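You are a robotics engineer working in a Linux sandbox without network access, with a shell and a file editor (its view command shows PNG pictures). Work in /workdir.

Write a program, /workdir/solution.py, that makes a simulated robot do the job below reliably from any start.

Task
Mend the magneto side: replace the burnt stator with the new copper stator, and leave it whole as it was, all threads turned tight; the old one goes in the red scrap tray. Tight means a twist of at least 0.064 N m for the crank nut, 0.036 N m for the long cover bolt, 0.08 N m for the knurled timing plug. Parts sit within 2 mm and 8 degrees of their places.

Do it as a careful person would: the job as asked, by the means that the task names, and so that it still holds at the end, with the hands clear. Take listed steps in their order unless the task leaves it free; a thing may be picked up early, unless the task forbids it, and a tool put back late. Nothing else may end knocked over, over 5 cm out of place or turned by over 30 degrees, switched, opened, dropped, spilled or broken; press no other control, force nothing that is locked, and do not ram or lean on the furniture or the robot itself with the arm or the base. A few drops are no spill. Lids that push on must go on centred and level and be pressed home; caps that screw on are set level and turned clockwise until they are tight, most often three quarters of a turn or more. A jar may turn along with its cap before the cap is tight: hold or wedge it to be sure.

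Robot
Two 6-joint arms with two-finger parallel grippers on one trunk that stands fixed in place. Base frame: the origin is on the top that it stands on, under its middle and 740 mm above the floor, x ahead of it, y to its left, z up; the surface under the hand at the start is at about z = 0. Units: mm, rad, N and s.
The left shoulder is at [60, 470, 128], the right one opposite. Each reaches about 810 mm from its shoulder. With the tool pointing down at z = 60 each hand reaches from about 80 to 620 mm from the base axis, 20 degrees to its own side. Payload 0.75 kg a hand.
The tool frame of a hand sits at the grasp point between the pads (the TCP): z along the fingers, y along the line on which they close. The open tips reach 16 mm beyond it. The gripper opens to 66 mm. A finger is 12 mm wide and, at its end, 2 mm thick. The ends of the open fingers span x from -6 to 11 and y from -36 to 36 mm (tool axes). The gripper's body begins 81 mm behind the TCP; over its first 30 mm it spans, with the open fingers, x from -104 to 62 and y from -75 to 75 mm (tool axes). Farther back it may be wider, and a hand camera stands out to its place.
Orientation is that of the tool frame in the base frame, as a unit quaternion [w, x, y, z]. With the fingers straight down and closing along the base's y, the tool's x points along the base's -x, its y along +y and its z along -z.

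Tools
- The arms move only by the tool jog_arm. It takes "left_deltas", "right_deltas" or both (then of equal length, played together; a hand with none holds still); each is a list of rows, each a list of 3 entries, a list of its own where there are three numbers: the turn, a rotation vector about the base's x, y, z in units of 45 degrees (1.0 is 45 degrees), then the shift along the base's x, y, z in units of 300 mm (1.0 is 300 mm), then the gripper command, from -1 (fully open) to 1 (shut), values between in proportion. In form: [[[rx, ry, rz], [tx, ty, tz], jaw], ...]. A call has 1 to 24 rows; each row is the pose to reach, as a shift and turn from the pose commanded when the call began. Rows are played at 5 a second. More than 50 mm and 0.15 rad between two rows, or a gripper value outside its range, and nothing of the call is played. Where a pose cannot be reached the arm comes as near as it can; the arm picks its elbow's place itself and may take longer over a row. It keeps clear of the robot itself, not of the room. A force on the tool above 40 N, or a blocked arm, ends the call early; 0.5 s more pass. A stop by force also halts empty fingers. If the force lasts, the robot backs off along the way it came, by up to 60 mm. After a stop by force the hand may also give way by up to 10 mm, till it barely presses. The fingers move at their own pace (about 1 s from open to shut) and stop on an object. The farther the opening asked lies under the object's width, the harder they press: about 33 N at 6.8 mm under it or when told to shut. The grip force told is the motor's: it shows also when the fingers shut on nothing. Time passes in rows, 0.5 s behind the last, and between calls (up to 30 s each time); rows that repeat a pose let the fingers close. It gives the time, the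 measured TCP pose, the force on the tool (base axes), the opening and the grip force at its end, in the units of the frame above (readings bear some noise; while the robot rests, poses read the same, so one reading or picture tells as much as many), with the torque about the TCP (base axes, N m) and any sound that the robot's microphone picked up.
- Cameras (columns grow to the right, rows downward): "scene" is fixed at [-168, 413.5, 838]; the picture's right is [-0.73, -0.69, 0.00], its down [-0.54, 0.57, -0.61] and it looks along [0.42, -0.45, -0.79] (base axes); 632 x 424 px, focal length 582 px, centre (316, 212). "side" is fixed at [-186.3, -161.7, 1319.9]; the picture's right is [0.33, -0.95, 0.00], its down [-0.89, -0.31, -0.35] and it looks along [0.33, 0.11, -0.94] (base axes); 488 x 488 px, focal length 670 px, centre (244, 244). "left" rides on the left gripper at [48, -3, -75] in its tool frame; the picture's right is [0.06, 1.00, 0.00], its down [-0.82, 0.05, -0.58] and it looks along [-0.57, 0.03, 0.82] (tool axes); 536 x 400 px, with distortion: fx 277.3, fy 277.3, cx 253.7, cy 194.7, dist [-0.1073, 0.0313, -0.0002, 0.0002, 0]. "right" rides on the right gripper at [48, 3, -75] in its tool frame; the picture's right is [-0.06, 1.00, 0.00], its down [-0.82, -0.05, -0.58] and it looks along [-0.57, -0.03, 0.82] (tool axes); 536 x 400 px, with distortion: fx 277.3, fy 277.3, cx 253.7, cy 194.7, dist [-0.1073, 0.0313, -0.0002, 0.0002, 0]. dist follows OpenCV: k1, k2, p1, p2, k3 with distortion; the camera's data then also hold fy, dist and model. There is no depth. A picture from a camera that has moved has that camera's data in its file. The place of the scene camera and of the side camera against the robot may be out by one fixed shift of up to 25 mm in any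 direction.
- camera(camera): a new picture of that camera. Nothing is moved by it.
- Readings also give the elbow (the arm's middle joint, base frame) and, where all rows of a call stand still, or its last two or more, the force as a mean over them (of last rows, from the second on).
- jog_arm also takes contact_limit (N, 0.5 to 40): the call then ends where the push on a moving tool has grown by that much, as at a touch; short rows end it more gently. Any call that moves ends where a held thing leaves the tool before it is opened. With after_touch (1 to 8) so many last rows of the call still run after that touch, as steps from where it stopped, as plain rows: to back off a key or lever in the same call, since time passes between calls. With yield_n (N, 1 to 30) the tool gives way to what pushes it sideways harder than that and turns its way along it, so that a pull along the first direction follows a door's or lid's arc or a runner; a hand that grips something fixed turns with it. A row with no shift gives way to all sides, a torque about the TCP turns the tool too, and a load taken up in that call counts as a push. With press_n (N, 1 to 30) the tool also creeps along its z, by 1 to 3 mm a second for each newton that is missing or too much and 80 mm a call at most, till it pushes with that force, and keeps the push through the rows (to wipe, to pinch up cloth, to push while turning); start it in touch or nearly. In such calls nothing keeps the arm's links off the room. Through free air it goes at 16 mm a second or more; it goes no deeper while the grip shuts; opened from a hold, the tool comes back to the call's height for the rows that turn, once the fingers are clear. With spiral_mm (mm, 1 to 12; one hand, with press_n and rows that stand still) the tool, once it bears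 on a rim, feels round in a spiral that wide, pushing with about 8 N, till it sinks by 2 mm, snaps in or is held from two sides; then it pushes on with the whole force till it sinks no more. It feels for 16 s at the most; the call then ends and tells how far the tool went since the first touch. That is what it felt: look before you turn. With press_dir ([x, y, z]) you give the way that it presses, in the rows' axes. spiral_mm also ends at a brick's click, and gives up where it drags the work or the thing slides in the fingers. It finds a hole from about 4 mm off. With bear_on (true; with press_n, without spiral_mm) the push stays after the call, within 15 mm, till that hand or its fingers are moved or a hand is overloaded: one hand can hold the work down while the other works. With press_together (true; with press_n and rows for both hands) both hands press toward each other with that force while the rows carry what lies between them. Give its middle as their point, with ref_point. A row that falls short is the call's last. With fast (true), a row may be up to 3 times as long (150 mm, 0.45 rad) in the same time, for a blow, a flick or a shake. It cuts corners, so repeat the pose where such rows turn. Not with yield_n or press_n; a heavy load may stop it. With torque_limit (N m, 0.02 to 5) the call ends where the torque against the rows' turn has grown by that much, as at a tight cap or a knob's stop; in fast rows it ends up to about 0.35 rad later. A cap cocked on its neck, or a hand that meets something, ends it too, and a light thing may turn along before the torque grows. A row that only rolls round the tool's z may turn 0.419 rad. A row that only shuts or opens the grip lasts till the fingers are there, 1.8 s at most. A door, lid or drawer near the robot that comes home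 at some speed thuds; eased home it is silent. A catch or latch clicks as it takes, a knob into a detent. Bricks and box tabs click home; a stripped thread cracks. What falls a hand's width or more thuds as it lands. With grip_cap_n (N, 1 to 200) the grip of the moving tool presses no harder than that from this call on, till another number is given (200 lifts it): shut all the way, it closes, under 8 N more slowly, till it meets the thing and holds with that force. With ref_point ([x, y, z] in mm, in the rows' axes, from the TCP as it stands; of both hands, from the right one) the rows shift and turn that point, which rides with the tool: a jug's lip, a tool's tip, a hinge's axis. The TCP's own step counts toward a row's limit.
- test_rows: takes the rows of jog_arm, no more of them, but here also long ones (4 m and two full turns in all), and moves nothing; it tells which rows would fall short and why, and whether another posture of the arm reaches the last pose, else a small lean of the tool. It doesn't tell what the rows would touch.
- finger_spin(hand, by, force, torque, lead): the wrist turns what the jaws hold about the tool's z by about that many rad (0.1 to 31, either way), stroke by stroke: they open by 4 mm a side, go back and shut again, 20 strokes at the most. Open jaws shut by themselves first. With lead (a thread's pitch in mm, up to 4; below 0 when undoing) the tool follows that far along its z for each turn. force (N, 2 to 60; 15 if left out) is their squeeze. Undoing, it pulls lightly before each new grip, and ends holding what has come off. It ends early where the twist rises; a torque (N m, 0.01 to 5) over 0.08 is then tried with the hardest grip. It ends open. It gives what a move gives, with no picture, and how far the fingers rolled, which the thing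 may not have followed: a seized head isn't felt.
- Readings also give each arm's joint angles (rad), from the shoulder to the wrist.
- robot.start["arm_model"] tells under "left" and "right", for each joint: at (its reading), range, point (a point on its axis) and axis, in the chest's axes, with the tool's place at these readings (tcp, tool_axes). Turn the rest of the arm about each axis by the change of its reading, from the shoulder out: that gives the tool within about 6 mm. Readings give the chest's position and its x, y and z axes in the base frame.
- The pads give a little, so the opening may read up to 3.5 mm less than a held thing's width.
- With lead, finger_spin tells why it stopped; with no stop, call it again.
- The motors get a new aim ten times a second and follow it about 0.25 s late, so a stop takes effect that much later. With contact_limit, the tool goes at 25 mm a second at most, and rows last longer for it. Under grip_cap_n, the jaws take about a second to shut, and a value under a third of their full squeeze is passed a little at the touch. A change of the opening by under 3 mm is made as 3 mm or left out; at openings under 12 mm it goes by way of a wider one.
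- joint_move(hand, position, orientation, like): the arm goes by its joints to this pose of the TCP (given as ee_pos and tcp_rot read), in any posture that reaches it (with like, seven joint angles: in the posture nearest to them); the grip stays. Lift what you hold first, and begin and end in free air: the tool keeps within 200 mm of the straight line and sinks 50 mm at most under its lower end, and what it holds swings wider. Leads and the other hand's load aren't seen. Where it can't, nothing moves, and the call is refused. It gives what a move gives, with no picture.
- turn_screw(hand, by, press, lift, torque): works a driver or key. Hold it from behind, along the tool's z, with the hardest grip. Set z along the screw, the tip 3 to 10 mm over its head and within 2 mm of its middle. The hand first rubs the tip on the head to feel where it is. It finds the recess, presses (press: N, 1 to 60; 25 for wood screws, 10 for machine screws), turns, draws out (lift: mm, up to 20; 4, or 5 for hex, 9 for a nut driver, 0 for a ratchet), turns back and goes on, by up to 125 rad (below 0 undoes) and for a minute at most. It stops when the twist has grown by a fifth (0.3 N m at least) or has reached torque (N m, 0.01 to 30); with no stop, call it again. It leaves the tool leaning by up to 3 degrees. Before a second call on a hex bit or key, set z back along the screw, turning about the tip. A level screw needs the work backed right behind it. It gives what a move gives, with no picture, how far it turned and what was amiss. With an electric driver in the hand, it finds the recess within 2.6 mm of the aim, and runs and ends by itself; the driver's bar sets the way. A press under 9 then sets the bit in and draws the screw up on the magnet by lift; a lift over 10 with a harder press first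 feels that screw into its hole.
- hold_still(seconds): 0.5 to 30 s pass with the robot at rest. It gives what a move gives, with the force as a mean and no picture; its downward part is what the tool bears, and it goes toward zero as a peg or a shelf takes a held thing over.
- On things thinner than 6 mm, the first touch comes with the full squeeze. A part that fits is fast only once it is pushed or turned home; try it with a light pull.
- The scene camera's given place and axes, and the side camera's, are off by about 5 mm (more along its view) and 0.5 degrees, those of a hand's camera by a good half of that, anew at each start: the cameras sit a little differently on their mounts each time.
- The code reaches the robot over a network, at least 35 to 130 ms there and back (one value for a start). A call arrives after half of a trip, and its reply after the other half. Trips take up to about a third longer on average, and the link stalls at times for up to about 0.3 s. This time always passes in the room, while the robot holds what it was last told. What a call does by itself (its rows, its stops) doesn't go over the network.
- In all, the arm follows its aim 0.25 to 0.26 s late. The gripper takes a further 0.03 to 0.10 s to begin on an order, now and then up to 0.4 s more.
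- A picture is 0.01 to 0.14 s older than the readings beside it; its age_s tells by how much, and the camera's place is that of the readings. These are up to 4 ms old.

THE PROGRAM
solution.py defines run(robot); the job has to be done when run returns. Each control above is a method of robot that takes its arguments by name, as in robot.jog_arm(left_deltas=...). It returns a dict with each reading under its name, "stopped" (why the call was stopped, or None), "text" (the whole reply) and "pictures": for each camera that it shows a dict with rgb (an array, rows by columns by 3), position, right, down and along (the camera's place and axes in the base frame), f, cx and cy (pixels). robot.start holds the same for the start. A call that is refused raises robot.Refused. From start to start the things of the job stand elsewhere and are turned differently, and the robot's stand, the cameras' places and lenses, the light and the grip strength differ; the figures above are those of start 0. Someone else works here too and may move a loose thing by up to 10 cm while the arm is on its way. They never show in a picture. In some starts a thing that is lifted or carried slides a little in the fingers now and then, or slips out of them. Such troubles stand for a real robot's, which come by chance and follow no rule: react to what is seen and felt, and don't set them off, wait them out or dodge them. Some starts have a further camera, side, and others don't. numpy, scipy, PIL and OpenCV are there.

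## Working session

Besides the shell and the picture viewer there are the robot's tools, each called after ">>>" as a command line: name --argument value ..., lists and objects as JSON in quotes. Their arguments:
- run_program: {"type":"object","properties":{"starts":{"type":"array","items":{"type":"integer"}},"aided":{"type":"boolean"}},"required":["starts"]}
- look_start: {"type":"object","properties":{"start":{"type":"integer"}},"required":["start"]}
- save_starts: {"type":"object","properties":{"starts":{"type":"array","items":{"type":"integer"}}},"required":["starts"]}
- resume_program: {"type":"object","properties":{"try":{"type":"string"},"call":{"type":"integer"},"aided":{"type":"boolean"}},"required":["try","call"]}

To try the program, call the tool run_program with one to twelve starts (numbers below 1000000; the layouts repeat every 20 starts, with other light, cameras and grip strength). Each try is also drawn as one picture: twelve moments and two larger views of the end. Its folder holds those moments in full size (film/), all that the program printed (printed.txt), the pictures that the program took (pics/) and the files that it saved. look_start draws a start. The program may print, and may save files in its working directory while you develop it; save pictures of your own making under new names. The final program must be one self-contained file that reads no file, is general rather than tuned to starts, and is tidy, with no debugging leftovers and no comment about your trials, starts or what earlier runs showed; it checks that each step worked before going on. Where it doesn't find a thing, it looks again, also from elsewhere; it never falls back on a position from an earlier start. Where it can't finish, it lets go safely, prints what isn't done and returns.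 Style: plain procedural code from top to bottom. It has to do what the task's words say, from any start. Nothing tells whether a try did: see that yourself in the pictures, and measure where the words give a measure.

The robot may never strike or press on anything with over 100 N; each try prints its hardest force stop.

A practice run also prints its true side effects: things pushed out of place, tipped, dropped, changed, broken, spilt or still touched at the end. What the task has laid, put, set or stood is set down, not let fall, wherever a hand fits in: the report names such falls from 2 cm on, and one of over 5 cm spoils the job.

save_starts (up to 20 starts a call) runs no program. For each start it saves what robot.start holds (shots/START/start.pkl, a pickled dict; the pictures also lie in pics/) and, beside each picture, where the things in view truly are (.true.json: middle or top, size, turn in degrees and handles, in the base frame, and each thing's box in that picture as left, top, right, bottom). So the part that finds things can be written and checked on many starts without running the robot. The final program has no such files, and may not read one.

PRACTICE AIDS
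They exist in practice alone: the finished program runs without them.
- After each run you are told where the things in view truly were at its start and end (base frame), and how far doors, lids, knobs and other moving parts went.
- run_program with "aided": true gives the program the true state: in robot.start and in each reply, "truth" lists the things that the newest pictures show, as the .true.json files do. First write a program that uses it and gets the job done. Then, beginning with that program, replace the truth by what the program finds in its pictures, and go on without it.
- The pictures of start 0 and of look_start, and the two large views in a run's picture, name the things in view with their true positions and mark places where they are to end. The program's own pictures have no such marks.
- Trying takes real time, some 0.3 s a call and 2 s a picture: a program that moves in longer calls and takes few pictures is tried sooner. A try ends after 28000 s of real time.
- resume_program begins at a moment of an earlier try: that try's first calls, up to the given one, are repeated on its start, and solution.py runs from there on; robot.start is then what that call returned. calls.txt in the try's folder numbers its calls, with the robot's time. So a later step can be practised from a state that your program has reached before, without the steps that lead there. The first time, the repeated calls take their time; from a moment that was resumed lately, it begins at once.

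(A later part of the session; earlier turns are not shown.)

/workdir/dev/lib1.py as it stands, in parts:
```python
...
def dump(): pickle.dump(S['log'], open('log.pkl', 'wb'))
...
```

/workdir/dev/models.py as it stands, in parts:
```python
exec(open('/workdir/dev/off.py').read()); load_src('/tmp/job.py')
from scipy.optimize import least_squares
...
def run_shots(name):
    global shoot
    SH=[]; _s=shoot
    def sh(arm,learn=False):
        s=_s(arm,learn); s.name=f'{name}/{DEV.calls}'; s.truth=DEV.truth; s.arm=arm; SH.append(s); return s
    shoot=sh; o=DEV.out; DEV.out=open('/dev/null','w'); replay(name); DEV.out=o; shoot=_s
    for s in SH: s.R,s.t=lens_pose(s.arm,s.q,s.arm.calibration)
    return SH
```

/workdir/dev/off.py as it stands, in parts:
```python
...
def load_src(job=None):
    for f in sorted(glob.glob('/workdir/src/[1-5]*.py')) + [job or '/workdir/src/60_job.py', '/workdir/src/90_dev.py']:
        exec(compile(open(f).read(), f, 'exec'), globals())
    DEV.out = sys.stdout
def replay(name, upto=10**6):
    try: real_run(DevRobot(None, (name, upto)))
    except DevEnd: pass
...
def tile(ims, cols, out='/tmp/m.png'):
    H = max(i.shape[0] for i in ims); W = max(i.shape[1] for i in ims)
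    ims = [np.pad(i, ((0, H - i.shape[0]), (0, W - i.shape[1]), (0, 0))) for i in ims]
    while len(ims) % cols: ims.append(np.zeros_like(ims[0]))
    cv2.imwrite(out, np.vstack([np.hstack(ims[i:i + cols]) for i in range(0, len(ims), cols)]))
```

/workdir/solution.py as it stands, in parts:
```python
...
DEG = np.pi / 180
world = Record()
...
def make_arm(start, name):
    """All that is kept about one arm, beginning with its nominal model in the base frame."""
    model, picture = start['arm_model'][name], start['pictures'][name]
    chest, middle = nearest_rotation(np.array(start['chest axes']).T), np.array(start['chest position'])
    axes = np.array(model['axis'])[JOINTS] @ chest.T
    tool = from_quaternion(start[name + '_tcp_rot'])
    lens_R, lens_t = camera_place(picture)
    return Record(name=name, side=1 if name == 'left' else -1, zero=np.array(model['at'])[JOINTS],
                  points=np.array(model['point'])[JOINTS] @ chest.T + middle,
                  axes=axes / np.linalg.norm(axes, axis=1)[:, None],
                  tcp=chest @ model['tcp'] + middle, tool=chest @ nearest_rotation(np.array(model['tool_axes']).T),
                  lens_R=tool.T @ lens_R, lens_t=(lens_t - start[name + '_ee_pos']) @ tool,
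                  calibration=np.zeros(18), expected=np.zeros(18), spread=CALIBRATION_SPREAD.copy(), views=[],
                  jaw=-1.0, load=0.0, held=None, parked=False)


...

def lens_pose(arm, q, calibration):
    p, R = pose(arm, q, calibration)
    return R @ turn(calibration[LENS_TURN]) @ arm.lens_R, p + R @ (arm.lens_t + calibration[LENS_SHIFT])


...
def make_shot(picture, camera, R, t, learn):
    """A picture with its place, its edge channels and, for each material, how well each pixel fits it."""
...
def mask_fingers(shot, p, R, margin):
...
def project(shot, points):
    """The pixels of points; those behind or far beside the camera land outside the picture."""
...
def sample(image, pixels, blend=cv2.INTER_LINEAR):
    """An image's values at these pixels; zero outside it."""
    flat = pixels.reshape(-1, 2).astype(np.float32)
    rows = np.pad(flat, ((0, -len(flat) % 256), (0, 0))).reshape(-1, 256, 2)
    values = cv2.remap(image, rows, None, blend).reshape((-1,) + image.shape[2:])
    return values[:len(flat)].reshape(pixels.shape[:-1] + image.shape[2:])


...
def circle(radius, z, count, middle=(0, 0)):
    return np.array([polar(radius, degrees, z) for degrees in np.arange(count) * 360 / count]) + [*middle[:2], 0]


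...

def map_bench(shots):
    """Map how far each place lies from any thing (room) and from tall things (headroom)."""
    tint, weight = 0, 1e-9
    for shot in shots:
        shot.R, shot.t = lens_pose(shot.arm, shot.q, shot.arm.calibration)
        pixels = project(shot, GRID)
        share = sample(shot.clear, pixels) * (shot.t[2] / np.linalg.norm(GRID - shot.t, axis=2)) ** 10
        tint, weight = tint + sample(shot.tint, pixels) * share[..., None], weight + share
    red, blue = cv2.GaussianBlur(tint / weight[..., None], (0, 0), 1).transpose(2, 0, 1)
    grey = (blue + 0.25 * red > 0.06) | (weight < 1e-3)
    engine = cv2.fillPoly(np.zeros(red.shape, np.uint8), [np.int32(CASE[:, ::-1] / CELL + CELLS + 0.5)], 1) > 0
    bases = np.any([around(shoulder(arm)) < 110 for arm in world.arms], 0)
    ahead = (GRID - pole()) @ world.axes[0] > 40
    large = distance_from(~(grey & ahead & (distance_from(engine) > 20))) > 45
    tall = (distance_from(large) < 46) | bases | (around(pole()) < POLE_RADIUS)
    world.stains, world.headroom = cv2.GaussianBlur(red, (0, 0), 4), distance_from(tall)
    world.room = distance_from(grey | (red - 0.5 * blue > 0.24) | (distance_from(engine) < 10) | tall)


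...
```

```bash
cd /workdir; cat runs/034_start16/log.txt | cut -c1-170
```

```text
[0 0] == survey the bench
[6 8] sight left 0 237 0.96 [ 20.8  -10.67  -2.02] [-0.03 -1.36  0.37]
[8 10] sight left 1 170 0.89 [ 0.53 -1.94 -0.25] [-0.24  0.27  0.13]
[10 13] sight left 2 202 0.94 [-0.23  3.95 -1.16] [ 0.02 -0.29  0.05]
[12 16] sight left 3 189 0.96 [0.36 0.94 0.11] [ 0.16  0.08 -0.04]
[14 18] sight left 4 156 0.98 [-0.67  0.46  0.14] [ 0.06  0.1  -0.06]
[16 21] sight left 5 126 0.96 [ 0.65 -0.42  0.15] [-0.01 -0.08  0.01]
[18 26] sight left 6 146 0.95 [-0.2  -0.28 -0.08] [-0.06 -0.09 -0.04]
[18 26] fingers left 7 [-0.15 -0.18 -0.14] [0.02 0.01 0.04]
[28 37] sight right 0 172 0.96 [ 44.21 -39.34  -9.5 ] [-5.07 -3.31  0.23]
[30 39] sight right 1 151 0.94 [2.71 1.93 1.87] [ 0.28 -0.08 -0.22]
[32 42] sight right 2 151 0.97 [1.46 4.41 1.32] [ 0.27 -0.59 -0.01]
[34 45] sight right 3 165 0.97 [ 1.88  0.66 -0.19] [-0.   -0.38 -0.06]
[36 47] sight right 4 148 0.99 [0.53 0.49 0.49] [ 0.18 -0.17  0.1 ]
[38 50] sight right 5 173 0.99 [ 0.21 -0.61 -0.58] [-0.19 -0.07  0.  ]
[40 55] sight right 6 169 0.95 [0.27 0.38 0.28] [ 0.09 -0.06 -0.07]
[40 55] fingers right 7 [ 0.2   0.1  -0.79] [0.06 0.02 0.11]
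[48 64] tray [-28. 208.   0.] 0.82 copper [-183.11 -291.16    0.  ] 0.63 T[-35, 214, 11] y-5 t0 T[-184, -293, 8] y-112 t0
[48 64] spot cover [175. 190.   0.] 28.8
[48 64] spot flywheel [-210.   95.    0.] 25.86
[48 64] spot nut [105. 375.   0.] 26.94
[48 64] spot washer [180. 385.   0.] 26.66
[48 64] == undo the cover bolts
[52 72] sight left 7 143 0.92 [ 0.3  -0.15  0.11] [-0.04 -0.11  0.03]
[58 82] STOP stopped in row 4 (left hand): the held thing left the tool; the commanded pose is now the measured one
[111 186] pull cover bolt 7.1 6.7 9.0 T[71, -38, 88] y0 t0 T[-3, 80, 100] y-117 t1 T[-68, -42, 88] y0 t0
[119 196] sight left 8 146 0.95 [-0.63 -0.26  0.08] [-0.04  0.2  -0.04]
[169 304] pull cover bolt 7.7 5.8 9.0 T[71, -38, 88] y0 t0 T[-3, 80, 94] y-117 t0 T[-68, -42, 100] y166 t0
[176 314] sight left 9 122 0.92 [ 0.23 -0.37  0.19] [ 0.04  0.12 -0.06]
[233 431] pull cover bolt 7.7 9.6 9.0 T[71, -38, 103] y-177 t0 T[-3, 80, 94] y-117 t0 T[-68, -42, 94] y166 t0
[237 436] == take off the cover
[240 441] sight left 10 160 0.88 [ 0.11 -0.11 -0.41] [-0.06 -0.05 -0.06]
[250 456] shut cover 27.8 [  0.39  -0.37 144.38] T[-1, 9, 94] y0 t0
[253 460] lifted cover [  1.41  -2.29 209.24] T[0, 7, 157] y0 t0
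[262 474] down cover 1.5 T[176, 198, 34] y0 t0
[265 477] == take off the crank nut
[270 484] sight left 11 219 0.99 [ 0.05 -0.01  0.06] [-0.03 -0.1   0.07]
[313 574] pull crank nut 8.6 7.4 16.0 T[1, -2, 118] y-92 t0
[314 575] shut nut 16.0 [  0.21  -2.29 130.13] T[1, -2, 118] y-92 t0
[315 576] lifted nut [  1.04  -3.6  133.77] T[1, -3, 121] y-92 t0
[325 594] down nut -0.6 T[108, 375, 6] y-180 t0
[328 598] == take off the washer
[334 608] sight left 12 222 1.0 [-0.06  0.13 -0.13] [-0.06 -0.13  0.03]
[349 630] shut washer 22.1 [ -0.21  -0.13 110.94] T[0, -1, 96] y-9 t0
[351 633] lifted washer [  0.42  -1.55 133.17] T[1, -2, 118] y-9 t0
[360 647] down washer 0.5 T[182, 383, 2] y-9 t0
[363 651] == take off the flywheel
[369 662] sight left 13 214 0.99 [ 0.19 -0.17  0.03] [-0.1  -0.11  0.  ]
[382 680] shut flywheel 28.6 [  1.01  -1.79 101.45] T[0, 0, 75] y0 t0
[385 685] lifted flywheel [  1.04  -2.04 158.38] T[0, 0, 132] y0 t0
[394 698] down flywheel 0.7 T[-210, 93, 19] y1 t0
[397 702] == put the burnt stator in the scrap tray
[403 710] sight left 14 165 1.0 [-0.06  0.21  0.09] [ 0.03 -0.16  0.1 ]
[409 723] shut burnt stator 56.6 [ 4.2   1.32 79.67] T[0, 0, 66] y0 t0
[410 725] heard: pop
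[412 728] lifted burnt stator [  4.61   1.39 135.96] T[0, 0, 123] y0 t0
[417 734] tray [-36. 224.   0.] 0.41 T[-35, 214, 11] y-5 t0
[421 739] tray [-32. 212.   0.] 0.47 T[-35, 214, 11] y-5 t0
[429 750] down burnt stator 0.7 T[-31, 210, 12] y0 t0
[432 754] == fit the copper stator
[438 766] sight right 7 130 1.0 [ 0.64 -0.53 -0.33] [ 0.01 -0.18  0.1 ]
[442 772]  guess copper stator 0.84 [-181.83 -295.03   -0.66] -112.3 0.78 0.78
[442 772] found copper stator [-181.83 -295.03    0.  ] -112.3 T[-184, -293, 8] y-112 t0
[446 780]  again [ 0.79 -0.26  0.08] -112.3 0.78 0.76
[449 782]  again [-0.04 -0.06 -0.07] -112.3 0.67 0.66
[453 790]  guess copper stator 0.84 [-181.87 -294.77    0.1 ] -111.8 0.81 0.81
[453 790] found copper stator [-181.87 -294.77    0.  ] -111.8 T[-184, -293, 8] y-112 t0
[456 797]  again [ 0.75 -0.67  0.  ] -112.3 0.78 0.75
[460 801]  again [ 0.17 -0.09 -0.16] -112.1 0.69 0.68
[472 823] shut copper stator 56.7 [-178.61 -293.62   21.06] T[-184, -293, 8] y-112 t0
[473 823]  hold copper stator [ 0.42  0.25 -0.  ] [ 0.   -0.02  0.33] 0.67 0.6 T[-184, -293, 8] y-112 t0
[477 831]  hold copper stator [-0.87 -0.16  0.47] [-0.13 -4.09 -0.03] 0.6 0.54 T[1, -1, 123] y0 t4
[485 842]  over copper stator [-2.47  1.58 97.19] T[0, 0, 83] y0 t0
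[491 850]  rests copper stator 0.8 [-2.58  1.92 81.4 ] T[0, 0, 67] y0 t1
[492 852]  press 8 [-2.67  1.38 81.44] [-4.1, -12.4, 9.5] T[0, 0, 67] y0 t1
[493 853] heard: snap
[493 853]  press 12 [-2.46  1.28 80.42] [2.6, 8.7, 22.8] T[0, 0, 66] y0 t0
[496 857] == refit the flywheel
[503 871]  guess flywheel 0.76 [-209.98   92.75   -0.05] 0.6 0.9 0.9
[503 871] found flywheel [-209.98   92.75    0.71] 0.6 T[-210, 93, 19] y1 t0
[506 876]  again [ 0.38  0.29 -0.57] 1.0 0.95 0.91
[509 879]  again [ 0.09 -0.03 -0.43] 1.0 0.99 0.8
[516 889] shut flywheel 28.6 [-207.77   90.55   45.34] T[-209, 93, 19] y0 t0
[517 889]  hold flywheel [-0.12  0.03  0.06] [ 0.   -0.02 -0.28] 0.95 0.57 T[-209, 93, 19] y0 t0
[521 895]  hold flywheel [-0.4  -0.12  0.38] [ 0.27 -0.5   0.09] 0.87 0.53 T[0, 0, 139] y0 t0
[535 915]  over flywheel [  1.69  -3.52 135.77] T[0, -1, 110] y0 t0
[545 928]  rests flywheel -0.2 [  1.79  -3.09 101.2 ] T[0, 0, 75] y0 t0
[548 932] fitted flywheel T[0, 0, 75] y0 t0
[548 932] == refit the washer
[554 942]  guess washer 0.36 [147.63 242.14   0.52] -0.1 0.11 0.11
[554 942]  guess washer 0.31 [231.43 478.62   0.48] -0.1 0.12 0.02
[554 942]  guess washer 0.31 [218.67 294.86   0.47] -0.1 0.17 0.04
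[557 947]  guess washer 0.79 [107.61 380.1    0.5 ] -0.1 0.55 0.55
[557 947]  guess washer 0.32 [303.21 426.02   0.46] -0.1 0.0 0.0
[557 947]  guess washer 0.32 [ 63.21 458.02   0.46] -0.1 0.0 0.0
[559 951]  guess washer 0.31 [320.21 288.02   0.46] -0.1 0.0 0.0
[559 951]  guess washer 0.31 [444.81 299.09   0.47] -0.1 0.07 0.07
[559 951]  guess washer 0.31 [328.22 488.03   0.46] -0.1 0.1 0.02
[561 953]  guess washer 0.38 [182.51 383.53   0.38] 5.5 1.0 1.0
[561 953] found washer [182.51 383.53   0.46] 5.5 T[183, 383, 2] y-9 t0
[564 958]  again [-0.44 -0.21 -0.45] 5.5 0.91 0.91
[567 961]  again [0. 0. 0.] 5.5 0.0 0.0
[572 967]  guess washer 0.33 [143.16 239.23   0.53] 5.5 0.11 0.11
[572 967]  guess washer 0.32 [230.88 476.51   0.49] 5.5 0.08 0.02
[572 967]  guess washer 0.32 [220.07 295.32   0.46] 5.5 0.0 0.0
[575 973]  guess washer 0.71 [107.15 380.58   0.53] 5.6 0.52 0.52
[575 973]  guess washer 0.66 [120.51 440.07   0.4 ] 12.2 1.0 1.0
[575 973] found washer [120.51 440.07   0.46] 12.2 T[121, 439, 2] y-5 t0
[578 980]  again [-0.27 -0.86 -0.33] 12.2 0.95 0.95
[581 982]  again [ 0.15 -0.02 -0.54] 12.2 0.8 0.8
[584 986] shut washer 22.1 [119.91 438.33  17.47] T[122, 438, 2] y5 t0
[585 986]  hold washer [-1.81 -0.11  0.05] [-0.  0.  0.] 0.6 0.46 T[122, 438, 2] y5 t0
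[588 993] STOP stopped in row 4 (left hand): the held thing left the tool; the commanded pose is now the measured one
[589 994] LOST the washer left the fingers [ 99.7   99.51 139.25] T[185, 141, 57] y56 t0
[597 1004]  guess washer 0.55 [64.12 24.52  0.02] 19.3 0.17 0.15
[597 1004]  guess washer 0.53 [-46.51  -4.98   0.  ] 19.3 0.0 0.0
[597 1004]  guess washer 0.47 [178.98  36.89   0.  ] 19.3 0.21 0.21
[600 1009]  guess washer 0.53 [179.07  37.06   0.07] 19.3 0.21 0.21
[600 1009]  guess washer 0.51 [135.77 237.57   0.19] 19.3 0.11 0.11
[600 1009]  guess washer 0.49 [  8.17 164.9    0.11] 19.3 0.36 0.36
[603 1014]  guess washer 0.51 [145.46 225.11   0.04] 19.3 0.14 0.14
[603 1014]  guess washer 0.46 [-27.35  34.12   0.08] 19.3 0.6 0.21
[603 1014]  guess washer 0.45 [151.91 231.94   0.04] 19.3 0.09 0.09
[606 1018]  guess washer 0.6 [-2.68 72.99 -0.13] 23.7 0.34 0.34
[606 1018]  guess washer 0.47 [180.18 -10.95   0.06] 19.3 0.17 0.14
[606 1018]  guess washer 0.47 [-98.15  -3.52   0.1 ] 19.3 0.16 0.16
[609 1023]  guess washer 0.5 [141.36 105.69   0.06] 19.3 0.13 0.11
[609 1023]  guess washer 0.35 [172.51 174.08   0.02] 19.3 0.07 0.07
[609 1023]  guess washer 0.34 [443.06 280.68  -0.05] 19.3 0.07 0.07
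[611 1025]  guess washer 0.65 [109.9  380.29   0.19] 19.3 0.54 0.54
[611 1025]  guess washer 0.41 [  6.85 146.34   0.04] 19.3 0.62 0.18
[611 1025]  guess washer 0.4 [201.52 254.07  -0.02] 19.3 0.32 0.32
[614 1029]  guess washer 0.65 [-58.61 -84.19  -0.08] 19.1 0.34 0.34
[614 1029]  guess washer 0.55 [-61.79  23.5    0.18] 19.3 0.12 0.12
[614 1029]  guess washer 0.53 [25.48 73.05 -0.01] 25.8 0.38 0.38
[616 1031]  guess washer 0.6 [-82.29 -52.45  -0.11] 19.2 0.29 0.29
[616 1031]  guess washer 0.59 [  40.93 -175.05   -0.05] 19.3 0.14 0.14
[616 1031]  guess washer 0.49 [179.24  38.28   0.01] 19.3 0.21 0.21
[616 1031] STUCK the washer was not found
```

View /workdir/runs/034_start16/film.png

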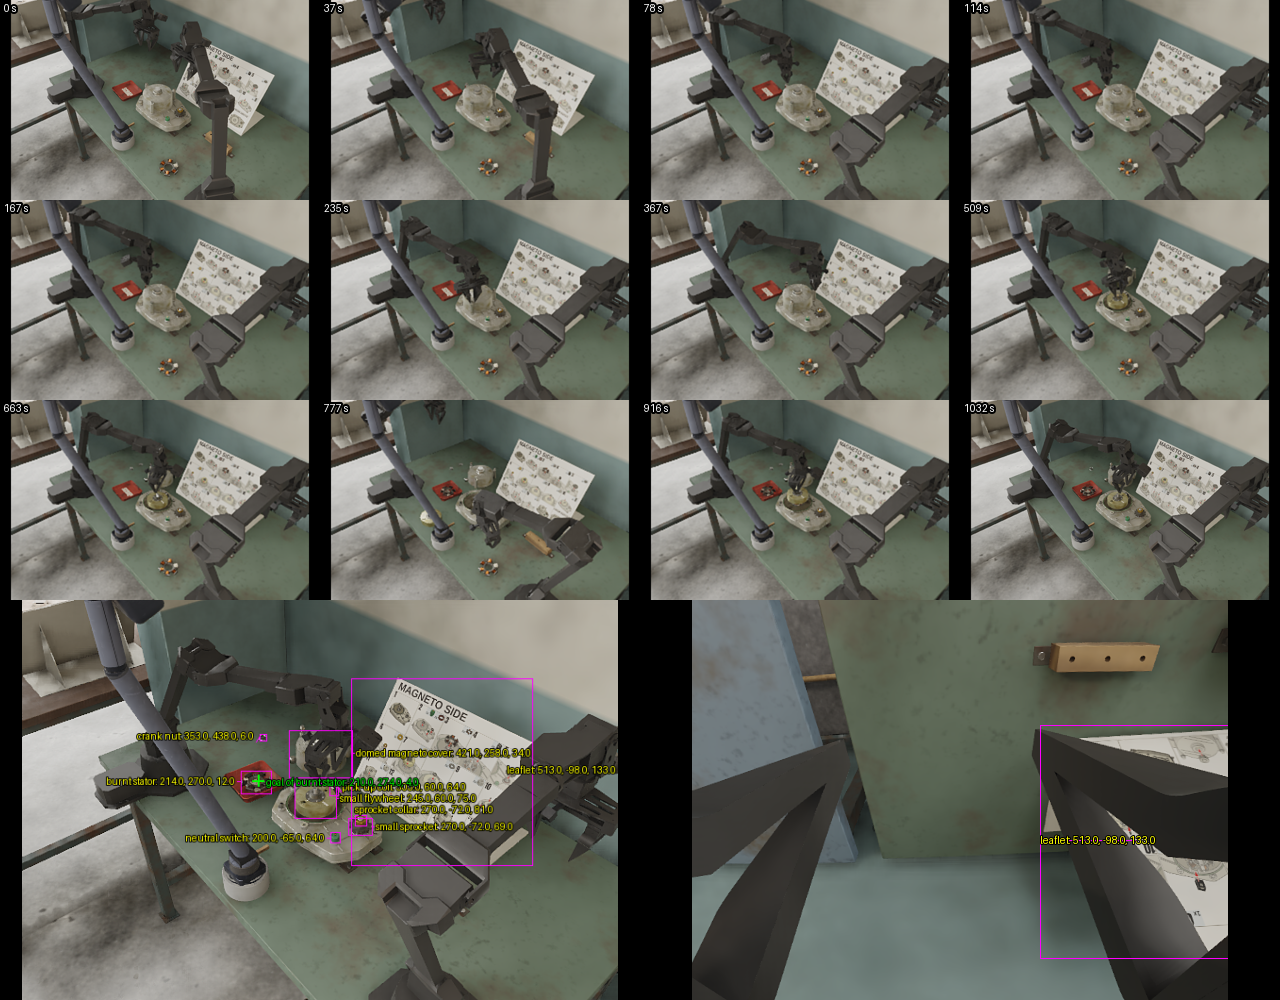

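```bash
cd /workdir; grep -v "sight" runs/034_start2/log.txt | cut -c1-150 | awk 'NR<=125'
```

```text
[0 0] == survey the bench
[18 25] fingers left 7 [ 0.11 -0.02 -1.48] [0.02 0.03 0.09]
[40 53] fingers right 7 [0.17 0.08 0.35] [0.04 0.01 0.09]
[48 61] tray [ 36. 216.   0.] 0.98 copper [ -89.19 -236.82    0.  ] 0.64 T[31, 219, 11] y4 t0 T[-88, -236, 8] y160 t0
[48 61] spot cover [255. 245.   0.] 27.28
[48 61] spot flywheel [-165.  150.    0.] 26.89
[48 61] spot nut [140. 400.   0.] 25.6
[48 61] spot washer [210. 435.   0.] 27.86
[48 61] == undo the cover bolts
[113 179] pull cover bolt 7.2 6.8 10.2 T[71, -38, 88] y0 t0 T[-3, 80, 88] y0 t0 T[-67, -42, 101] y-34 t0
[169 286] pull cover bolt 7.7 8.5 9.0 T[71, -37, 102] y-173 t0 T[-3, 80, 88] y0 t0 T[-68, -42, 94] y-36 t0
[226 403] pull cover bolt 7.7 7.7 9.0 T[71, -38, 94] y-173 t0 T[-2, 80, 102] y171 t0 T[-68, -42, 94] y-36 t0
[230 409] == take off the cover
[237 418] shut cover 40.6 [  0.73  -0.01 142.59] T[-1, 9, 94] y1 t0
[246 429] shut cover 27.8 [  0.11   0.18 144.63] T[-1, 9, 94] y1 t0
[249 433] lifted cover [  0.14  -0.04 212.25] T[0, 8, 160] y0 t1
[257 446] down cover 4.2 T[255, 251, 34] y0 t0
[260 450] == take off the crank nut
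[311 548] pull crank nut 8.6 6.4 16.1 T[0, -1, 117] y-102 t0
[312 548] shut nut 16.1 [  0.19  -0.53 129.76] T[0, -1, 117] y-102 t0
[313 550] lifted nut [  0.5   -0.45 133.92] T[0, -1, 121] y-102 t0
[322 566] down nut 1.8 T[141, 399, 6] y-180 t0
[325 569] == take off the washer
[343 595] shut washer 22.1 [ -0.23   0.13 111.13] T[0, -1, 96] y-10 t1
[345 598] lifted washer [ -0.07  -0.03 131.81] T[0, -1, 116] y-10 t1
[353 611] down washer 3.1 T[210, 434, 2] y-10 t0
[356 614] == take off the flywheel
[368 632] shut flywheel 28.6 [  2.2   -2.76 100.25] T[0, 0, 75] y0 t0
[372 637] lifted flywheel [  1.91  -2.86 156.7 ] T[0, 0, 131] y0 t0
[381 650] down flywheel -1.2 T[-166, 149, 19] y0 t0
[384 653] == put the burnt stator in the scrap tray
[404 685] shut burnt stator 56.9 [ 4.59  1.37 78.67] T[0, 0, 66] y0 t0
[405 686] heard: pop
[407 689] lifted burnt stator [  4.79   0.84 135.66] T[0, 0, 123] y0 t0
[412 695] tray [ 16. 212.   0.] 0.41 T[31, 219, 11] y4 t0
[416 700] tray [ 24. 216.   0.] 0.41 T[31, 219, 11] y4 t0
[422 707] down burnt stator 0.6 T[24, 214, 12] y-1 t0
[425 710] == fit the copper stator
[436 730]  guess copper stator 0.8 [ -89.17 -235.87   -0.26] 159.7 0.72 0.72
[436 730] found copper stator [ -89.17 -235.87    0.  ] 159.7 T[-88, -236, 8] y160 t0
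[439 734]  again [-0.43  0.43  0.26] 160.1 0.75 0.75
[442 737]  again [-0.4   0.14  0.21] 159.9 0.72 0.7
[449 751] shut copper stator 56.9 [ -94.12 -234.81   20.5 ] T[-88, -236, 8] y160 t0
[450 751]  hold copper stator [-0.12 -0.51 -0.27] [-0.   -0.02 -0.13] 0.65 0.57 T[-88, -236, 8] y160 t0
[455 761]  hold copper stator [0.09 0.03 0.09] [ 0.04 -0.22 -0.21] 0.63 0.56 T[0, 0, 126] y0 t1
[458 765]  over copper stator [ 3.86  0.89 96.63] T[0, 0, 84] y0 t1
[463 771]  rests copper stator 1.1 [ 3.98  1.8  80.9 ] T[0, 0, 68] y0 t1
[464 772]  press 8 [ 3.92  1.61 80.45] [0.4, 1.7, 11.0] T[0, 0, 67] y0 t1
[465 774]  press 12 [ 3.73  1.44 79.84] [1.5, 2.6, 20.0] T[0, 0, 67] y0 t1
[466 776] heard: snap
[466 776]  press 15 [ 3.79  1.34 79.43] [-1.6, -6.5, 20.8] T[0, 0, 66] y0 t0
[469 779] == refit the flywheel
[476 794]  guess flywheel 0.74 [-166.55  149.6    -1.4 ] 0.3 0.88 0.88
[476 794] found flywheel [-166.55  149.6    -1.22] 0.3 T[-166, 149, 19] y0 t0
[479 799]  again [ 0.91 -0.26 -0.02] 0.7 0.93 0.88
[482 802]  again [0.67 0.06 0.07] 0.8 0.96 0.79
[485 806] shut flywheel 28.6 [-163.83  147.1    44.12] T[-166, 149, 19] y0 t0
[486 806]  hold flywheel [-0.25  0.08  0.15] [ 0.   -0.01 -0.36] 0.98 0.57 T[-166, 149, 19] y0 t0
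[489 810]  hold flywheel [-0.22 -0.09  0.13] [ 0.09 -0.35 -0.18] 0.87 0.5 T[1, 1, 137] y0 t0
[504 831]  over flywheel [  0.98  -2.23 135.5 ] T[-1, 0, 110] y-1 t1
[514 843]  rests flywheel -0.3 [  1.74  -2.69 100.96] T[0, 0, 75] y-1 t0
[517 846] fitted flywheel T[0, 0, 75] y-1 t0
[517 846] == refit the washer
[523 855]  guess washer 0.4 [225.   293.52   3.2 ] -0.2 0.12 0.12
[523 855]  guess washer 0.33 [234.35 298.03   3.16] -0.2 0.12 0.12
[523 855]  guess washer 0.31 [254.45 351.46   3.13] -0.2 0.0 0.0
[526 860]  guess washer 0.8 [140.44 398.81   3.06] -4.6 0.39 0.39
[526 860]  guess washer 0.32 [ 51.5  609.86   3.16] -0.2 0.4 0.14
[526 860]  guess washer 0.31 [328.35 485.11   3.15] -0.2 0.17 0.02
[528 864]  guess washer 0.31 [357.45 343.46   3.13] -0.2 0.0 0.0
[528 864]  guess washer 0.31 [257.76 285.84   3.05] -0.2 0.21 0.21
[528 864]  guess washer 0.31 [353.45 553.46   3.13] -0.2 0.0 0.0
[530 866]  guess washer 0.44 [339.8  621.81   3.13] -0.2 0.0 0.0
[530 866]  guess washer 0.4 [329.8  619.81   3.13] -0.2 0.0 0.0
[530 866]  guess washer 0.32 [309.26 446.26   3.12] -0.2 0.08 0.02
[532 868]  guess washer 0.57 [142.93 396.96   3.04] 11.3 0.43 0.43
[532 868]  guess washer 0.44 [225.47 292.     3.22] -0.2 0.14 0.14
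[532 868]  guess washer 0.43 [309.59 621.29   3.13] -0.2 0.0 0.0
[534 870]  guess washer 0.45 [ 76.04 267.15   3.11] -0.2 0.23 0.23
[534 870]  guess washer 0.42 [301.86 301.78   3.14] -0.0 0.36 0.36
[534 870]  guess washer 0.39 [ 60.57 199.15   3.1 ] -0.2 0.12 0.12
[536 872]  guess washer 0.45 [222.02 163.63   3.14] -0.2 0.09 0.09
[536 872]  guess washer 0.44 [226.93 266.97   3.22] -0.2 0.09 0.09
[536 872]  guess washer 0.4 [255.74 317.66   3.07] -0.2 0.18 0.18
[537 874] STOP stopped in row 7 (left hand): the force on the tool passed its limit at 54 N (the readings are from after the 
[539 875]  guess washer 0.48 [414.45 621.46   3.13] -0.2 0.0 0.0
[539 875]  guess washer 0.37 [406.45 619.46   3.13] -0.2 0.0 0.0
[539 875]  guess washer 0.34 [420.45 627.46   3.13] -0.2 0.0 0.0
[540 876] STOP stopped in row 5 (left hand): the force on the tool passed its limit at 53 N (the readings are from after the 
[542 877]  guess washer 0.41 [405.66 622.01   3.13] -0.2 0.0 0.0
[542 877]  guess washer 0.31 [415.66 568.01   3.13] -0.2 0.0 0.0
[542 877]  guess washer 0.3 [415.66 636.01   3.13] -0.2 0.0 0.0
[544 880]  guess washer 0.53 [264.68 619.46   3.1 ] -0.2 0.04 0.04
[544 880]  guess washer 0.46 [277.18 622.42   3.13] -0.2 0.0 0.0
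[544 880]  guess washer 0.41 [253.27 622.14   3.07] -0.2 0.05 0.05
[546 882]  guess washer 0.44 [286.45 622.66   3.13] -0.2 0.0 0.0
[546 882]  guess washer 0.41 [ 43.64 624.48   3.12] -0.2 0.11 0.11
[546 882]  guess washer 0.4 [272.07 621.72   3.03] -0.2 0.07 0.07
[549 889]  guess washer 0.51 [273.18 238.49   3.13] -0.2 0.0 0.0
[549 889]  guess washer 0.5 [161.15  67.03   3.19] -0.2 0.18 0.18
[549 889]  guess washer 0.5 [221.09 289.53   3.15] -0.2 0.12 0.12
[551 892]  guess washer 0.93 [211.31 433.76   3.01] 5.4 0.96 0.96
[551 892] found washer [211.31 433.76   3.13] 5.4 T[211, 434, 2] y-10 t0
[554 897]  again [ 0.35  0.24 -0.3 ] 5.4 0.95 0.95
[557 899]  again [ 0.22  0.54 -0.23] 5.4 0.91 0.91
[563 907] shut washer 22.3 [212.33 434.49  19.98] T[212, 434, 2] y2 t1
[564 907]  hold washer [-0.99  0.05  0.09] [0. 0. 0.] 0.64 0.5 T[212, 434, 2] y2 t1
[568 915]  hold washer [-0.21  0.12 -0.7 ] [ 0. -0. -0.] 0.16 0.12 T[-1, 0, 118] y-3 t1
[576 928] down washer 3.1 T[209, 434, 2] y-4 t0
[579 932] LOST the washer has slid in the fingers [211.3  435.02  49.55] T[209, 434, 2] y-4 t0
[586 940]  guess washer 0.48 [227.76 292.88   0.11] -0.0 0.11 0.11
[586 940]  guess washer 0.41 [236.6  296.74   0.02] -0.0 0.12 0.12
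[586 940]  guess washer 0.32 [246.57 259.01   0.  ] -0.0 0.0 0.0
[589 945]  guess washer 0.85 [140.25 399.13  -0.1 ] 8.6 0.43 0.43
[589 945]  guess washer 0.33 [ 49.63 613.11  -0.03] -0.0 0.5 0.16
[589 945]  guess washer 0.31 [ 74.57 503.01   0.  ] -0.0 0.0 0.0
[591 949]  guess washer 0.31 [357.57 341.01   0.  ] -0.0 0.0 0.0
[591 949]  guess washer 0.31 [353.57 555.92   0.05] -0.0 0.17 0.02
[591 949]  guess washer 0.28 [452.36 341.15   0.02] -0.0 0.02 0.02
[593 951]  guess washer 0.39 [341.93 623.36   0.  ] -0.0 0.0 0.0
[593 951]  guess washer 0.37 [331.93 621.36   0.  ] -0.0 0.0 0.0
[593 951]  guess washer 0.32 [421.93 625.36   0.  ] -0.0 0.0 0.0
[595 953]  guess washer 0.47 [225.33 289.68   0.04] -0.0 0.14 0.14
[595 953]  guess washer 0.4 [323.72 624.85   0.  ] -0.0 0.0 0.0
[595 953]  guess washer 0.37 [233.1  293.54  -0.02] -0.0 0.15 0.14
```

```bash
cd /workdir; grep -v "sight" runs/034_start3/log.txt | cut -c1-150 | awk 'NR<=85'
```

```text
[0 0] == survey the bench
[18 24] fingers left 7 [ 0.04 -0.06 -0.82] [0.02 0.03 0.1 ]
[40 52] fingers right 6 [-0.01  0.21  0.71] [0.03 0.01 0.1 ]
[48 60] tray [ 28. 208.   0.] 0.85 copper [-134.62 -178.51    0.  ] 0.49 T[33, 211, 11] y30 t0 T[-133, -179, 8] y87 t0
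[48 60] spot cover [ 205. -340.    0.] 25.0
[48 60] spot flywheel [  80. -490.    0.] 26.97
[48 60] spot nut [-230. -115.    0.] 19.59
[48 60] spot washer [ 200. -535.    0.] 25.36
[48 60] == undo the cover bolts
[102 170] pull cover bolt 7.7 6.2 9.0 T[71, -37, 88] y0 t0 T[-3, 81, 100] y176 t0 T[-68, -42, 88] y0 t0
[156 279] pull cover bolt 7.7 6.8 9.0 T[71, -37, 88] y0 t0 T[-3, 80, 94] y175 t0 T[-67, -42, 101] y-161 t1
[205 378] pull cover bolt 7.7 8.1 9.0 T[72, -36, 102] y-178 t0 T[-3, 80, 94] y175 t0 T[-68, -42, 94] y-161 t0
[209 384] == take off the cover
[228 409] shut cover 27.9 [ -0.04   0.23 144.41] T[-1, 9, 94] y0 t0
[231 414] lifted cover [ -0.04   0.44 210.11] T[-1, 10, 158] y0 t1
[239 426] down cover 2.9 T[203, -331, 34] y0 t0
[242 429] == take off the crank nut
[291 523] pull crank nut 8.6 6.9 18.3 T[0, 0, 118] y-47 t0
[292 524] shut nut 18.3 [  0.4    0.74 131.2 ] T[0, 1, 118] y-47 t0
[293 525] lifted nut [  0.92   1.51 135.16] T[0, 1, 122] y-47 t0
[302 540] down nut -2.1 T[-232, -112, 6] y-149 t0
[305 543] == take off the washer
[316 559] shut washer 22.0 [  0.39  -0.06 110.3 ] T[1, 0, 96] y8 t0
[318 562] lifted washer [  0.7    1.6  130.77] T[1, 2, 116] y8 t0
[326 576] down washer -0.3 T[198, -535, 2] y8 t0
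[329 579] == take off the flywheel
[340 596] shut flywheel 27.3 [  3.42   0.07 100.75] T[0, 0, 75] y0 t0
[344 602] lifted flywheel [  3.5    0.15 158.63] T[1, 0, 133] y0 t0
[347 609] STOP stopped in row 6 (right hand): the held thing left the tool; the commanded pose is now the measured one
[348 610] LOST the flywheel left the fingers [  84.54 -490.06   62.13] T[77, -531, 19] y35 t0
[355 617]  guess flywheel 0.95 [  80.52 -529.77   -0.78] 34.7 0.89 0.88
[355 617] found flywheel [  80.52 -529.77    0.  ] 34.7 T[77, -531, 19] y35 t0
[358 621]  again [ 0.97 -0.6  -0.16] 34.7 0.9 0.9
[361 624]  again [ 0.23 -0.42  0.01] 34.9 0.94 0.8
[364 627] shut flywheel 28.5 [  84.67 -532.38   45.07] T[77, -531, 19] y35 t0
[365 627]  hold flywheel [0.41 0.35 0.14] [0.   0.02 0.01] 0.9 0.6 T[77, -531, 19] y35 t0
[373 640] down flywheel -0.4 T[77, -490, 19] y0 t0
[376 643] == put the burnt stator in the scrap tray
[392 674] shut burnt stator 57.0 [-3.5  -1.15 79.75] 
[393 675] heard: pop
[395 678] lifted burnt stator [ -2.81  -0.01 134.82] 
[400 685] tray [ 20. 216.   0.] 0.41 
[402 686] tray [ 32. 204.   0.] 0.41 
[410 697] down burnt stator 0.1 
[413 700] == fit the copper stator
[423 718]  guess copper stator 0.74 [-133.05 -179.29   -0.03] 87.0 0.8 0.8
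[423 718] found copper stator [-133.05 -179.29    0.  ] 87.0 T[-133, -179, 8] y87 t0
[426 723]  again [0.79 0.55 0.  ] 87.2 0.79 0.79
[429 725]  again [ 0.22  0.14 -0.23] 87.2 0.75 0.72
[440 744] shut copper stator 56.7 [-130.54 -174.58   20.3 ] T[-134, -179, 8] y88 t0
[441 744]  hold copper stator [-0.12  0.5  -0.04] [-0.   -0.02 -0.57] 0.65 0.58 T[-134, -179, 8] y88 t0
[444 750]  hold copper stator [-0.37  0.35  0.12] [ 0.63 -0.99 -0.2 ] 0.69 0.61 T[1, 0, 126] y0 t0
[448 755]  over copper stator [ 4.26 -1.95 97.46] T[-1, -1, 84] y0 t1
[454 763]  rests copper stator 0.1 [ 5.21 -1.   80.09] T[0, 0, 67] y0 t1
[455 764]  press 8 [ 5.21 -1.01 80.01] [-2.4, -4.1, 10.8] T[0, 0, 67] y0 t1
[456 766]  press 12 [ 5.39 -1.22 79.81] [1.7, 0.4, 19.6] T[0, 0, 67] y0 t1
[457 767] heard: snap
[457 767]  press 15 [ 5.15 -1.31 78.74] [0.8, -0.4, 25.3] T[0, 0, 66] y0 t0
[460 771] == refit the flywheel
[465 778]  guess flywheel 0.92 [  80.56 -489.04    0.13] 0.4 0.88 0.88
[465 778] found flywheel [  80.56 -489.04   -0.45] 0.4 T[77, -490, 19] y0 t0
[468 782]  again [ 0.6  -0.63  0.54] 0.4 0.93 0.93
[471 785]  again [ 0.15 -0.17  0.73] 0.4 0.92 0.83
[474 789] shut flywheel 27.3 [  83.65 -490.01   44.88] T[77, -490, 19] y0 t0
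[475 789]  hold flywheel [-0.65  0.32 -0.25] [ 0.   -0.01 -0.3 ] 0.81 0.59 T[77, -490, 19] y0 t0
[478 795]  hold flywheel [-0.18 -0.31  4.12] [ 0.44 -0.17 -0.38] 0.73 0.55 T[-2, 0, 134] y0 t0
[482 800]  over flywheel [  2.28  -0.23 138.94] T[0, 0, 109] y-1 t1
[492 812]  rests flywheel -0.4 [  2.56   0.09 104.45] T[0, 0, 75] y-1 t0
[495 816] fitted flywheel T[0, 0, 75] y-1 t0
[495 816] == refit the washer
[500 824]  guess washer 0.53 [ 131.56 -697.27   -0.31] 0.1 0.12 0.12
[500 824]  guess washer 0.52 [  97.15 -697.97   -0.28] 0.1 0.12 0.12
[500 824]  guess washer 0.49 [ 128.55 -697.16   -0.27] 0.1 0.11 0.11
[503 829]  guess washer 0.6 [ 191.23 -698.92   -0.14] 0.1 0.14 0.14
[503 829]  guess washer 0.5 [ 147.12 -699.04   -0.06] 0.1 0.18 0.18
[503 829]  guess washer 0.49 [ 123.36 -698.01   -0.14] 0.1 0.2 0.2
[505 833]  guess washer 0.42 [ 194.64 -698.26   -0.27] 0.1 0.11 0.11
[505 833]  guess washer 0.35 [ 240.85 -697.9    -0.35] 0.1 0.07 0.07
[505 833]  guess washer 0.33 [ 415.7  -699.11   -0.33] 0.1 0.0 0.0
[507 835]  guess washer 0.44 [ 188.9  -244.73   -0.32] 0.1 0.11 0.11
[507 835]  guess washer 0.33 [ 181.53 -248.91   -0.38] 0.1 0.09 0.09
[507 835]  guess washer 0.32 [ 170.5  -386.77   -0.42] 0.1 0.07 0.07
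[509 837]  guess washer 0.49 [ 171.54 -385.51   -0.27] 0.1 0.14 0.12
[509 837]  guess washer 0.37 [  70.36 -388.5    -0.08] 0.1 0.31 0.27
[509 837]  guess washer 0.36 [  65.78 -404.75   -0.39] 0.1 0.13 0.11
```

```bash
cd /workdir; ls runs/034_start16/pics | head -100 | tr '\n' ' '; ls runs/034_start16 ; du -sh runs/034_*; df -h /workdir | tail -1; cat dev/mont.py; sed -n 545,560p runs/034_start16/calls.txt | cut -c1-150
```

```text
000_left.json 000_left.png 000_right.json 000_right.png 000_scene.json 000_scene.png 000_side.json 000_side.png 007_left.json 007_left.png 009_left.json 009_left.png 012_left.json 012_left.png 014_left.json 014_left.png 017_left.json 017_left.png 019_left.json 019_left.png 022_left.json 022_left.png 024_left.json 024_left.png 027_left.json 027_left.png 029_left.json 029_left.png 031_left.json 031_left.png 034_right.json 034_right.png 036_right.json 036_right.png 038_right.json 038_right.png 041_right.json 041_right.png 043_right.json 043_right.png 045_right.json 045_right.png 048_right.json 048_right.png 050_right.json 050_right.png 053_right.json 053_right.png 055_right.json 055_right.png 057_right.json 057_right.png 062_left.json 062_left.png 145_left.json 145_left.png 211_left.json 211_left.png 281_left.json 281_left.png 313_left.json 313_left.png 381_left.json 381_left.png 417_left.json 417_left.png 453_left.json 453_left.png 467_left.json 467_left.png 472_left.json 472_left.png 489_right.json 489_right.png 493_right.json 493_right.png 498_right.json 498_right.png 501_right.json 501_right.png 505_right.json 505_right.png 508_right.json 508_right.png 512_right.json 512_right.png 526_right.json 526_right.png 530_right.json 530_right.png 557_left.json 557_left.png 560_left.json 560_left.png 563_left.json 563_left.png 571_left.json 571_left.png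 575_left.json 575_left.png calls.txt
film
film.png
log.txt
pics
printed.txt
rec.pkl
solution.py
69M	runs/034_start16
153M	runs/034_start2
64M	runs/034_start3
/dev/vda        252G  2.8G   79G   4% /
import sys, cv2, numpy as np
out, cols, sc = sys.argv[1], int(sys.argv[2]), float(sys.argv[3])
fs = sys.argv[4:]
ims = []
for f in fs:
    im = cv2.imread(f); im = cv2.resize(im, None, fx=sc, fy=sc, interpolation=cv2.INTER_CUBIC if sc > 1 else cv2.INTER_AREA)
    cv2.putText(im, f.split('/')[-1][:-4], (4, 16), 0, 0.55, (0, 255, 255), 2); ims.append(im)
H = max(i.shape[0] for i in ims); W = max(i.shape[1] for i in ims)
ims = [np.pad(i, ((0, H - i.shape[0]), (0, W - i.shape[1]), (0, 0))) for i in ims]
while len(ims) % cols: ims.append(np.zeros_like(ims[0]))
cv2.imwrite(out, np.vstack([np.hstack(ims[i:i + cols]) for i in range(0, len(ims), cols)]))
545 927.9 s jog_arm
546 928.7 s joint_move
547 930.6 s jog_arm
548 932.3 s jog_arm
549 933.7 s jog_arm
550 935.2 s jog_arm
551 938.1 s jog_arm
552 940.3 s jog_arm
553 941.6 s jog_arm
554 941.8 s camera
555 943.1 s jog_arm
556 947.0 s jog_arm
557 947.1 s camera
558 951.1 s jog_arm
559 951.2 s camera
560 953.1 s jog_arm
```

```bash
cd /workdir; cat > dev/sh.py <<'EOF'
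exec(open('/workdir/dev/off.py').read()); load_src()
def raw_shots(run):
    """replay a run with its own program and keep each hand picture with its pose"""
    os.makedirs('/tmp/shots', exist_ok=True); cache = f'/tmp/shots/{run}.pkl'
    if os.path.exists(cache): return pickle.load(open(cache, 'rb'))
    G = {}; exec(compile(open(f'/workdir/runs/{run}/solution.py').read(), run, 'exec'), G)
    out = []; _s = G['shoot']; D = G['DEV']; D.out = open('/dev/null', 'w'); W = G['world']
    def sh(arm, *a, **k):
        s = _s(arm, *a, **k); pic = D.last['pictures'][arm.name]
        out.append(dict(call=D.calls, picture=pic, arm=arm.name, R=s.R, t=s.t, tool=G['pose'](arm), width=arm.width, truth=D.truth, crank=D.crank,
            held=arm.held and arm.held.name, grip=arm.held and (arm.held.grip.R, arm.held.grip.p), tints=list(W.tints[arm.name]), caller=sys._getframe(1).f_code.co_name, q=arm.q, nviews=len(arm.views), _arm=arm))
        return s
    G['shoot'] = sh; _m = G['map_bench']
    def mb(*a, **k):
        for o in out: o['R'], o['t'] = G['lens_pose'](o['_arm'], o['q'], o['_arm'].calibration); o['tool'] = G['pose'](o['_arm'], o['q']); o['survey'] = True
        return _m(*a, **k)
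    G['map_bench'] = mb
    try: G['real_run'](G['DevRobot'](None, (run, 10**6)))
    except G['DevEnd']: pass
    for o in out: del o['_arm']
    res = dict(shots=out, origin=W.origin, axes=W.axes, arms=[{k: v for k, v in vars(a).items() if k != 'held'} for a in W.arms])
    pickle.dump(res, open(cache, 'wb')); return res
def build(o):
    world.tints = {o['arm']: list(o['tints'])}
    s = make_shot(o['picture'], o['arm'], o['R'], o['t'], False); s.width = o['width']; s.tool = o['tool']; mask_fingers(s, *o['tool'], 7 if o['nviews'] > 5 else 21)
    s.truth, s.call, s.caller, s.held, s.grip, s.crank, s.q, s.rgb = o['truth'], o['call'], o['caller'], o['held'], o['grip'], o['crank'], o['q'], np.array(o['picture']['rgb'], np.uint8)
    s.survey = o.get('survey', False); s.arm = [a for a in world.arms if a.name == o['arm']][0]; s.name = str(s.call)
    return s
def load(run, pick=lambda o: True):
    r = raw_shots(run); world.origin, world.axes = r['origin'], r['axes']; world.arms = [Record(**a, held=None) for a in r['arms']]
    return [build(o) for o in r['shots'] if pick(o)]
def tru(s, name):
    t = [t for t in s.truth if name in t['name'] and 'centre' in t]
    return (np.array(t[0]['centre']) - s.crank, (t[0]['yaw'] + 90) * DEG) if t else None
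def crop(im, s, t, r, k=2, size=400):
    c = project(s, t) * k; rad = int(r * s.focal[0] / np.linalg.norm(s.t - t) * k * 1.25); im = np.pad(im, ((rad, rad), (rad, rad), (0, 0))); c = c.astype(int) + rad
    c = np.clip(c, rad, np.array(im.shape[1::-1]) - rad - 1)
    return cv2.resize(im[c[1] - rad:c[1] + rad, c[0] - rad:c[0] + rad], (size, size), interpolation=cv2.INTER_CUBIC if 2 * rad < size else cv2.INTER_AREA)
def label(im, text):
    im = np.ascontiguousarray(im); cv2.putText(im, str(text), (3, 14), 0, 0.5, (0, 255, 255), 1); return im
I3 = np.eye(3)
EOF
cat > /tmp/w/u1.py <<'EOF'
exec(open('/workdir/dev/sh.py').read())
ims=[]
for r,calls in (('034_start16',(554,557,561,564,567,585)),('034_start2',(523,526,551,557,564,568)),('034_start3',(500,503,505,507,509,511))):
    t0=time.time()
    for s in load(r, lambda o:o['call'] in calls):
        w=tru(s,'washer')
        if w is None: ims.append(np.zeros((200,200,3),np.uint8)); continue
        ims.append(label(crop(s.rgb[:,:,::-1],s,w[0],28,1,200),s.call))
        px=project(s,circle(9,0.5,12)+w[0]); pb=project(s,circle(18,0,12)+w[0])
        print(r,s.call,sample(s.tint,px).mean(0),sample(s.tint,pb).mean(0),sample(s.channels,px).mean(0),sample(s.channels,pb).mean(0))
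    print(time.time()-t0)
tile(ims,6)
EOF
timeout 550 python /tmp/w/u1.py
```

```text
Stopped because the washer was not found. Not done: refit the washer; refit and tighten the crank nut; refit the cover; tighten the cover bolts; tighten the timing plug
034_start16 554 [0.14 0.02] [-0.01 -0.01] [0.31 0.01 0.04] [ 0.35 -0.08  0.03]
034_start16 557 [0.12 0.07] [-0.   -0.01] [0.42 0.   0.03] [ 0.37 -0.08  0.03]
034_start16 561 [0.12 0.07] [ 0.   -0.01] [0.45 0.01 0.03] [ 0.38 -0.08  0.04]
034_start16 564 [0.14 0.04] [-0.01 -0.01] [0.3  0.01 0.04] [ 0.34 -0.08  0.03]
034_start16 567 [0. 0.] [0. 0.] [0. 0. 0.] [0. 0. 0.]
034_start16 585 [0.13 0.03] [0.04 0.01] [0.26 0.01 0.03] [ 0.29 -0.04  0.03]
12.809861898422241
Stopped because the washer could not be moved. Not done: refit the washer; refit and tighten the crank nut; refit the cover; tighten the cover bolts; tighten the timing plug
034_start2 523 [0.14 0.01] [-0.01 -0.03] [0.35 0.05 0.08] [ 0.37 -0.05  0.06]
034_start2 526 [0.12 0.02] [-0.02 -0.02] [0.37 0.04 0.07] [ 0.37 -0.05  0.06]
034_start2 551 [0.09 0.11] [-0.01  0.  ] [0.6  0.03 0.05] [ 0.42 -0.05  0.06]
034_start2 557 [0.13 0.02] [-0.02 -0.02] [0.38 0.05 0.08] [ 0.43 -0.06  0.07]
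034_start2 564 [0.11 0.04] [ 0.02 -0.  ] [0.29 0.03 0.05] [ 0.32 -0.03  0.05]
034_start2 568 [0.15 0.01] [ 0.14 -0.03] [0.25 0.04 0.06] [0.33 0.05 0.09]
19.1198513507843
Stopped because the washer was not found. Not done: refit the washer; refit and tighten the crank nut; refit the cover; tighten the cover bolts; tighten the timing plug
034_start3 500 [0.08 0.01] [ 0.01 -0.02] [ 0.54 -0.02  0.06] [ 0.56 -0.1   0.05]
034_start3 503 [ 0.11 -0.  ] [ 0.03 -0.01] [0.54 0.   0.07] [ 0.55 -0.07  0.06]
034_start3 505 [0. 0.] [ 0.   -0.01] [0. 0. 0.] [ 0.18 -0.03  0.02]
034_start3 507 [0.1  0.01] [ 0.01 -0.01] [ 0.59 -0.    0.07] [ 0.6  -0.1   0.06]
034_start3 509 [0.1  0.01] [-0.   -0.01] [ 0.52 -0.    0.06] [ 0.54 -0.1   0.05]
034_start3 511 [0.07 0.01] [ 0.01 -0.  ] [ 0.46 -0.03  0.05] [ 0.48 -0.08  0.04]
12.749735593795776
```

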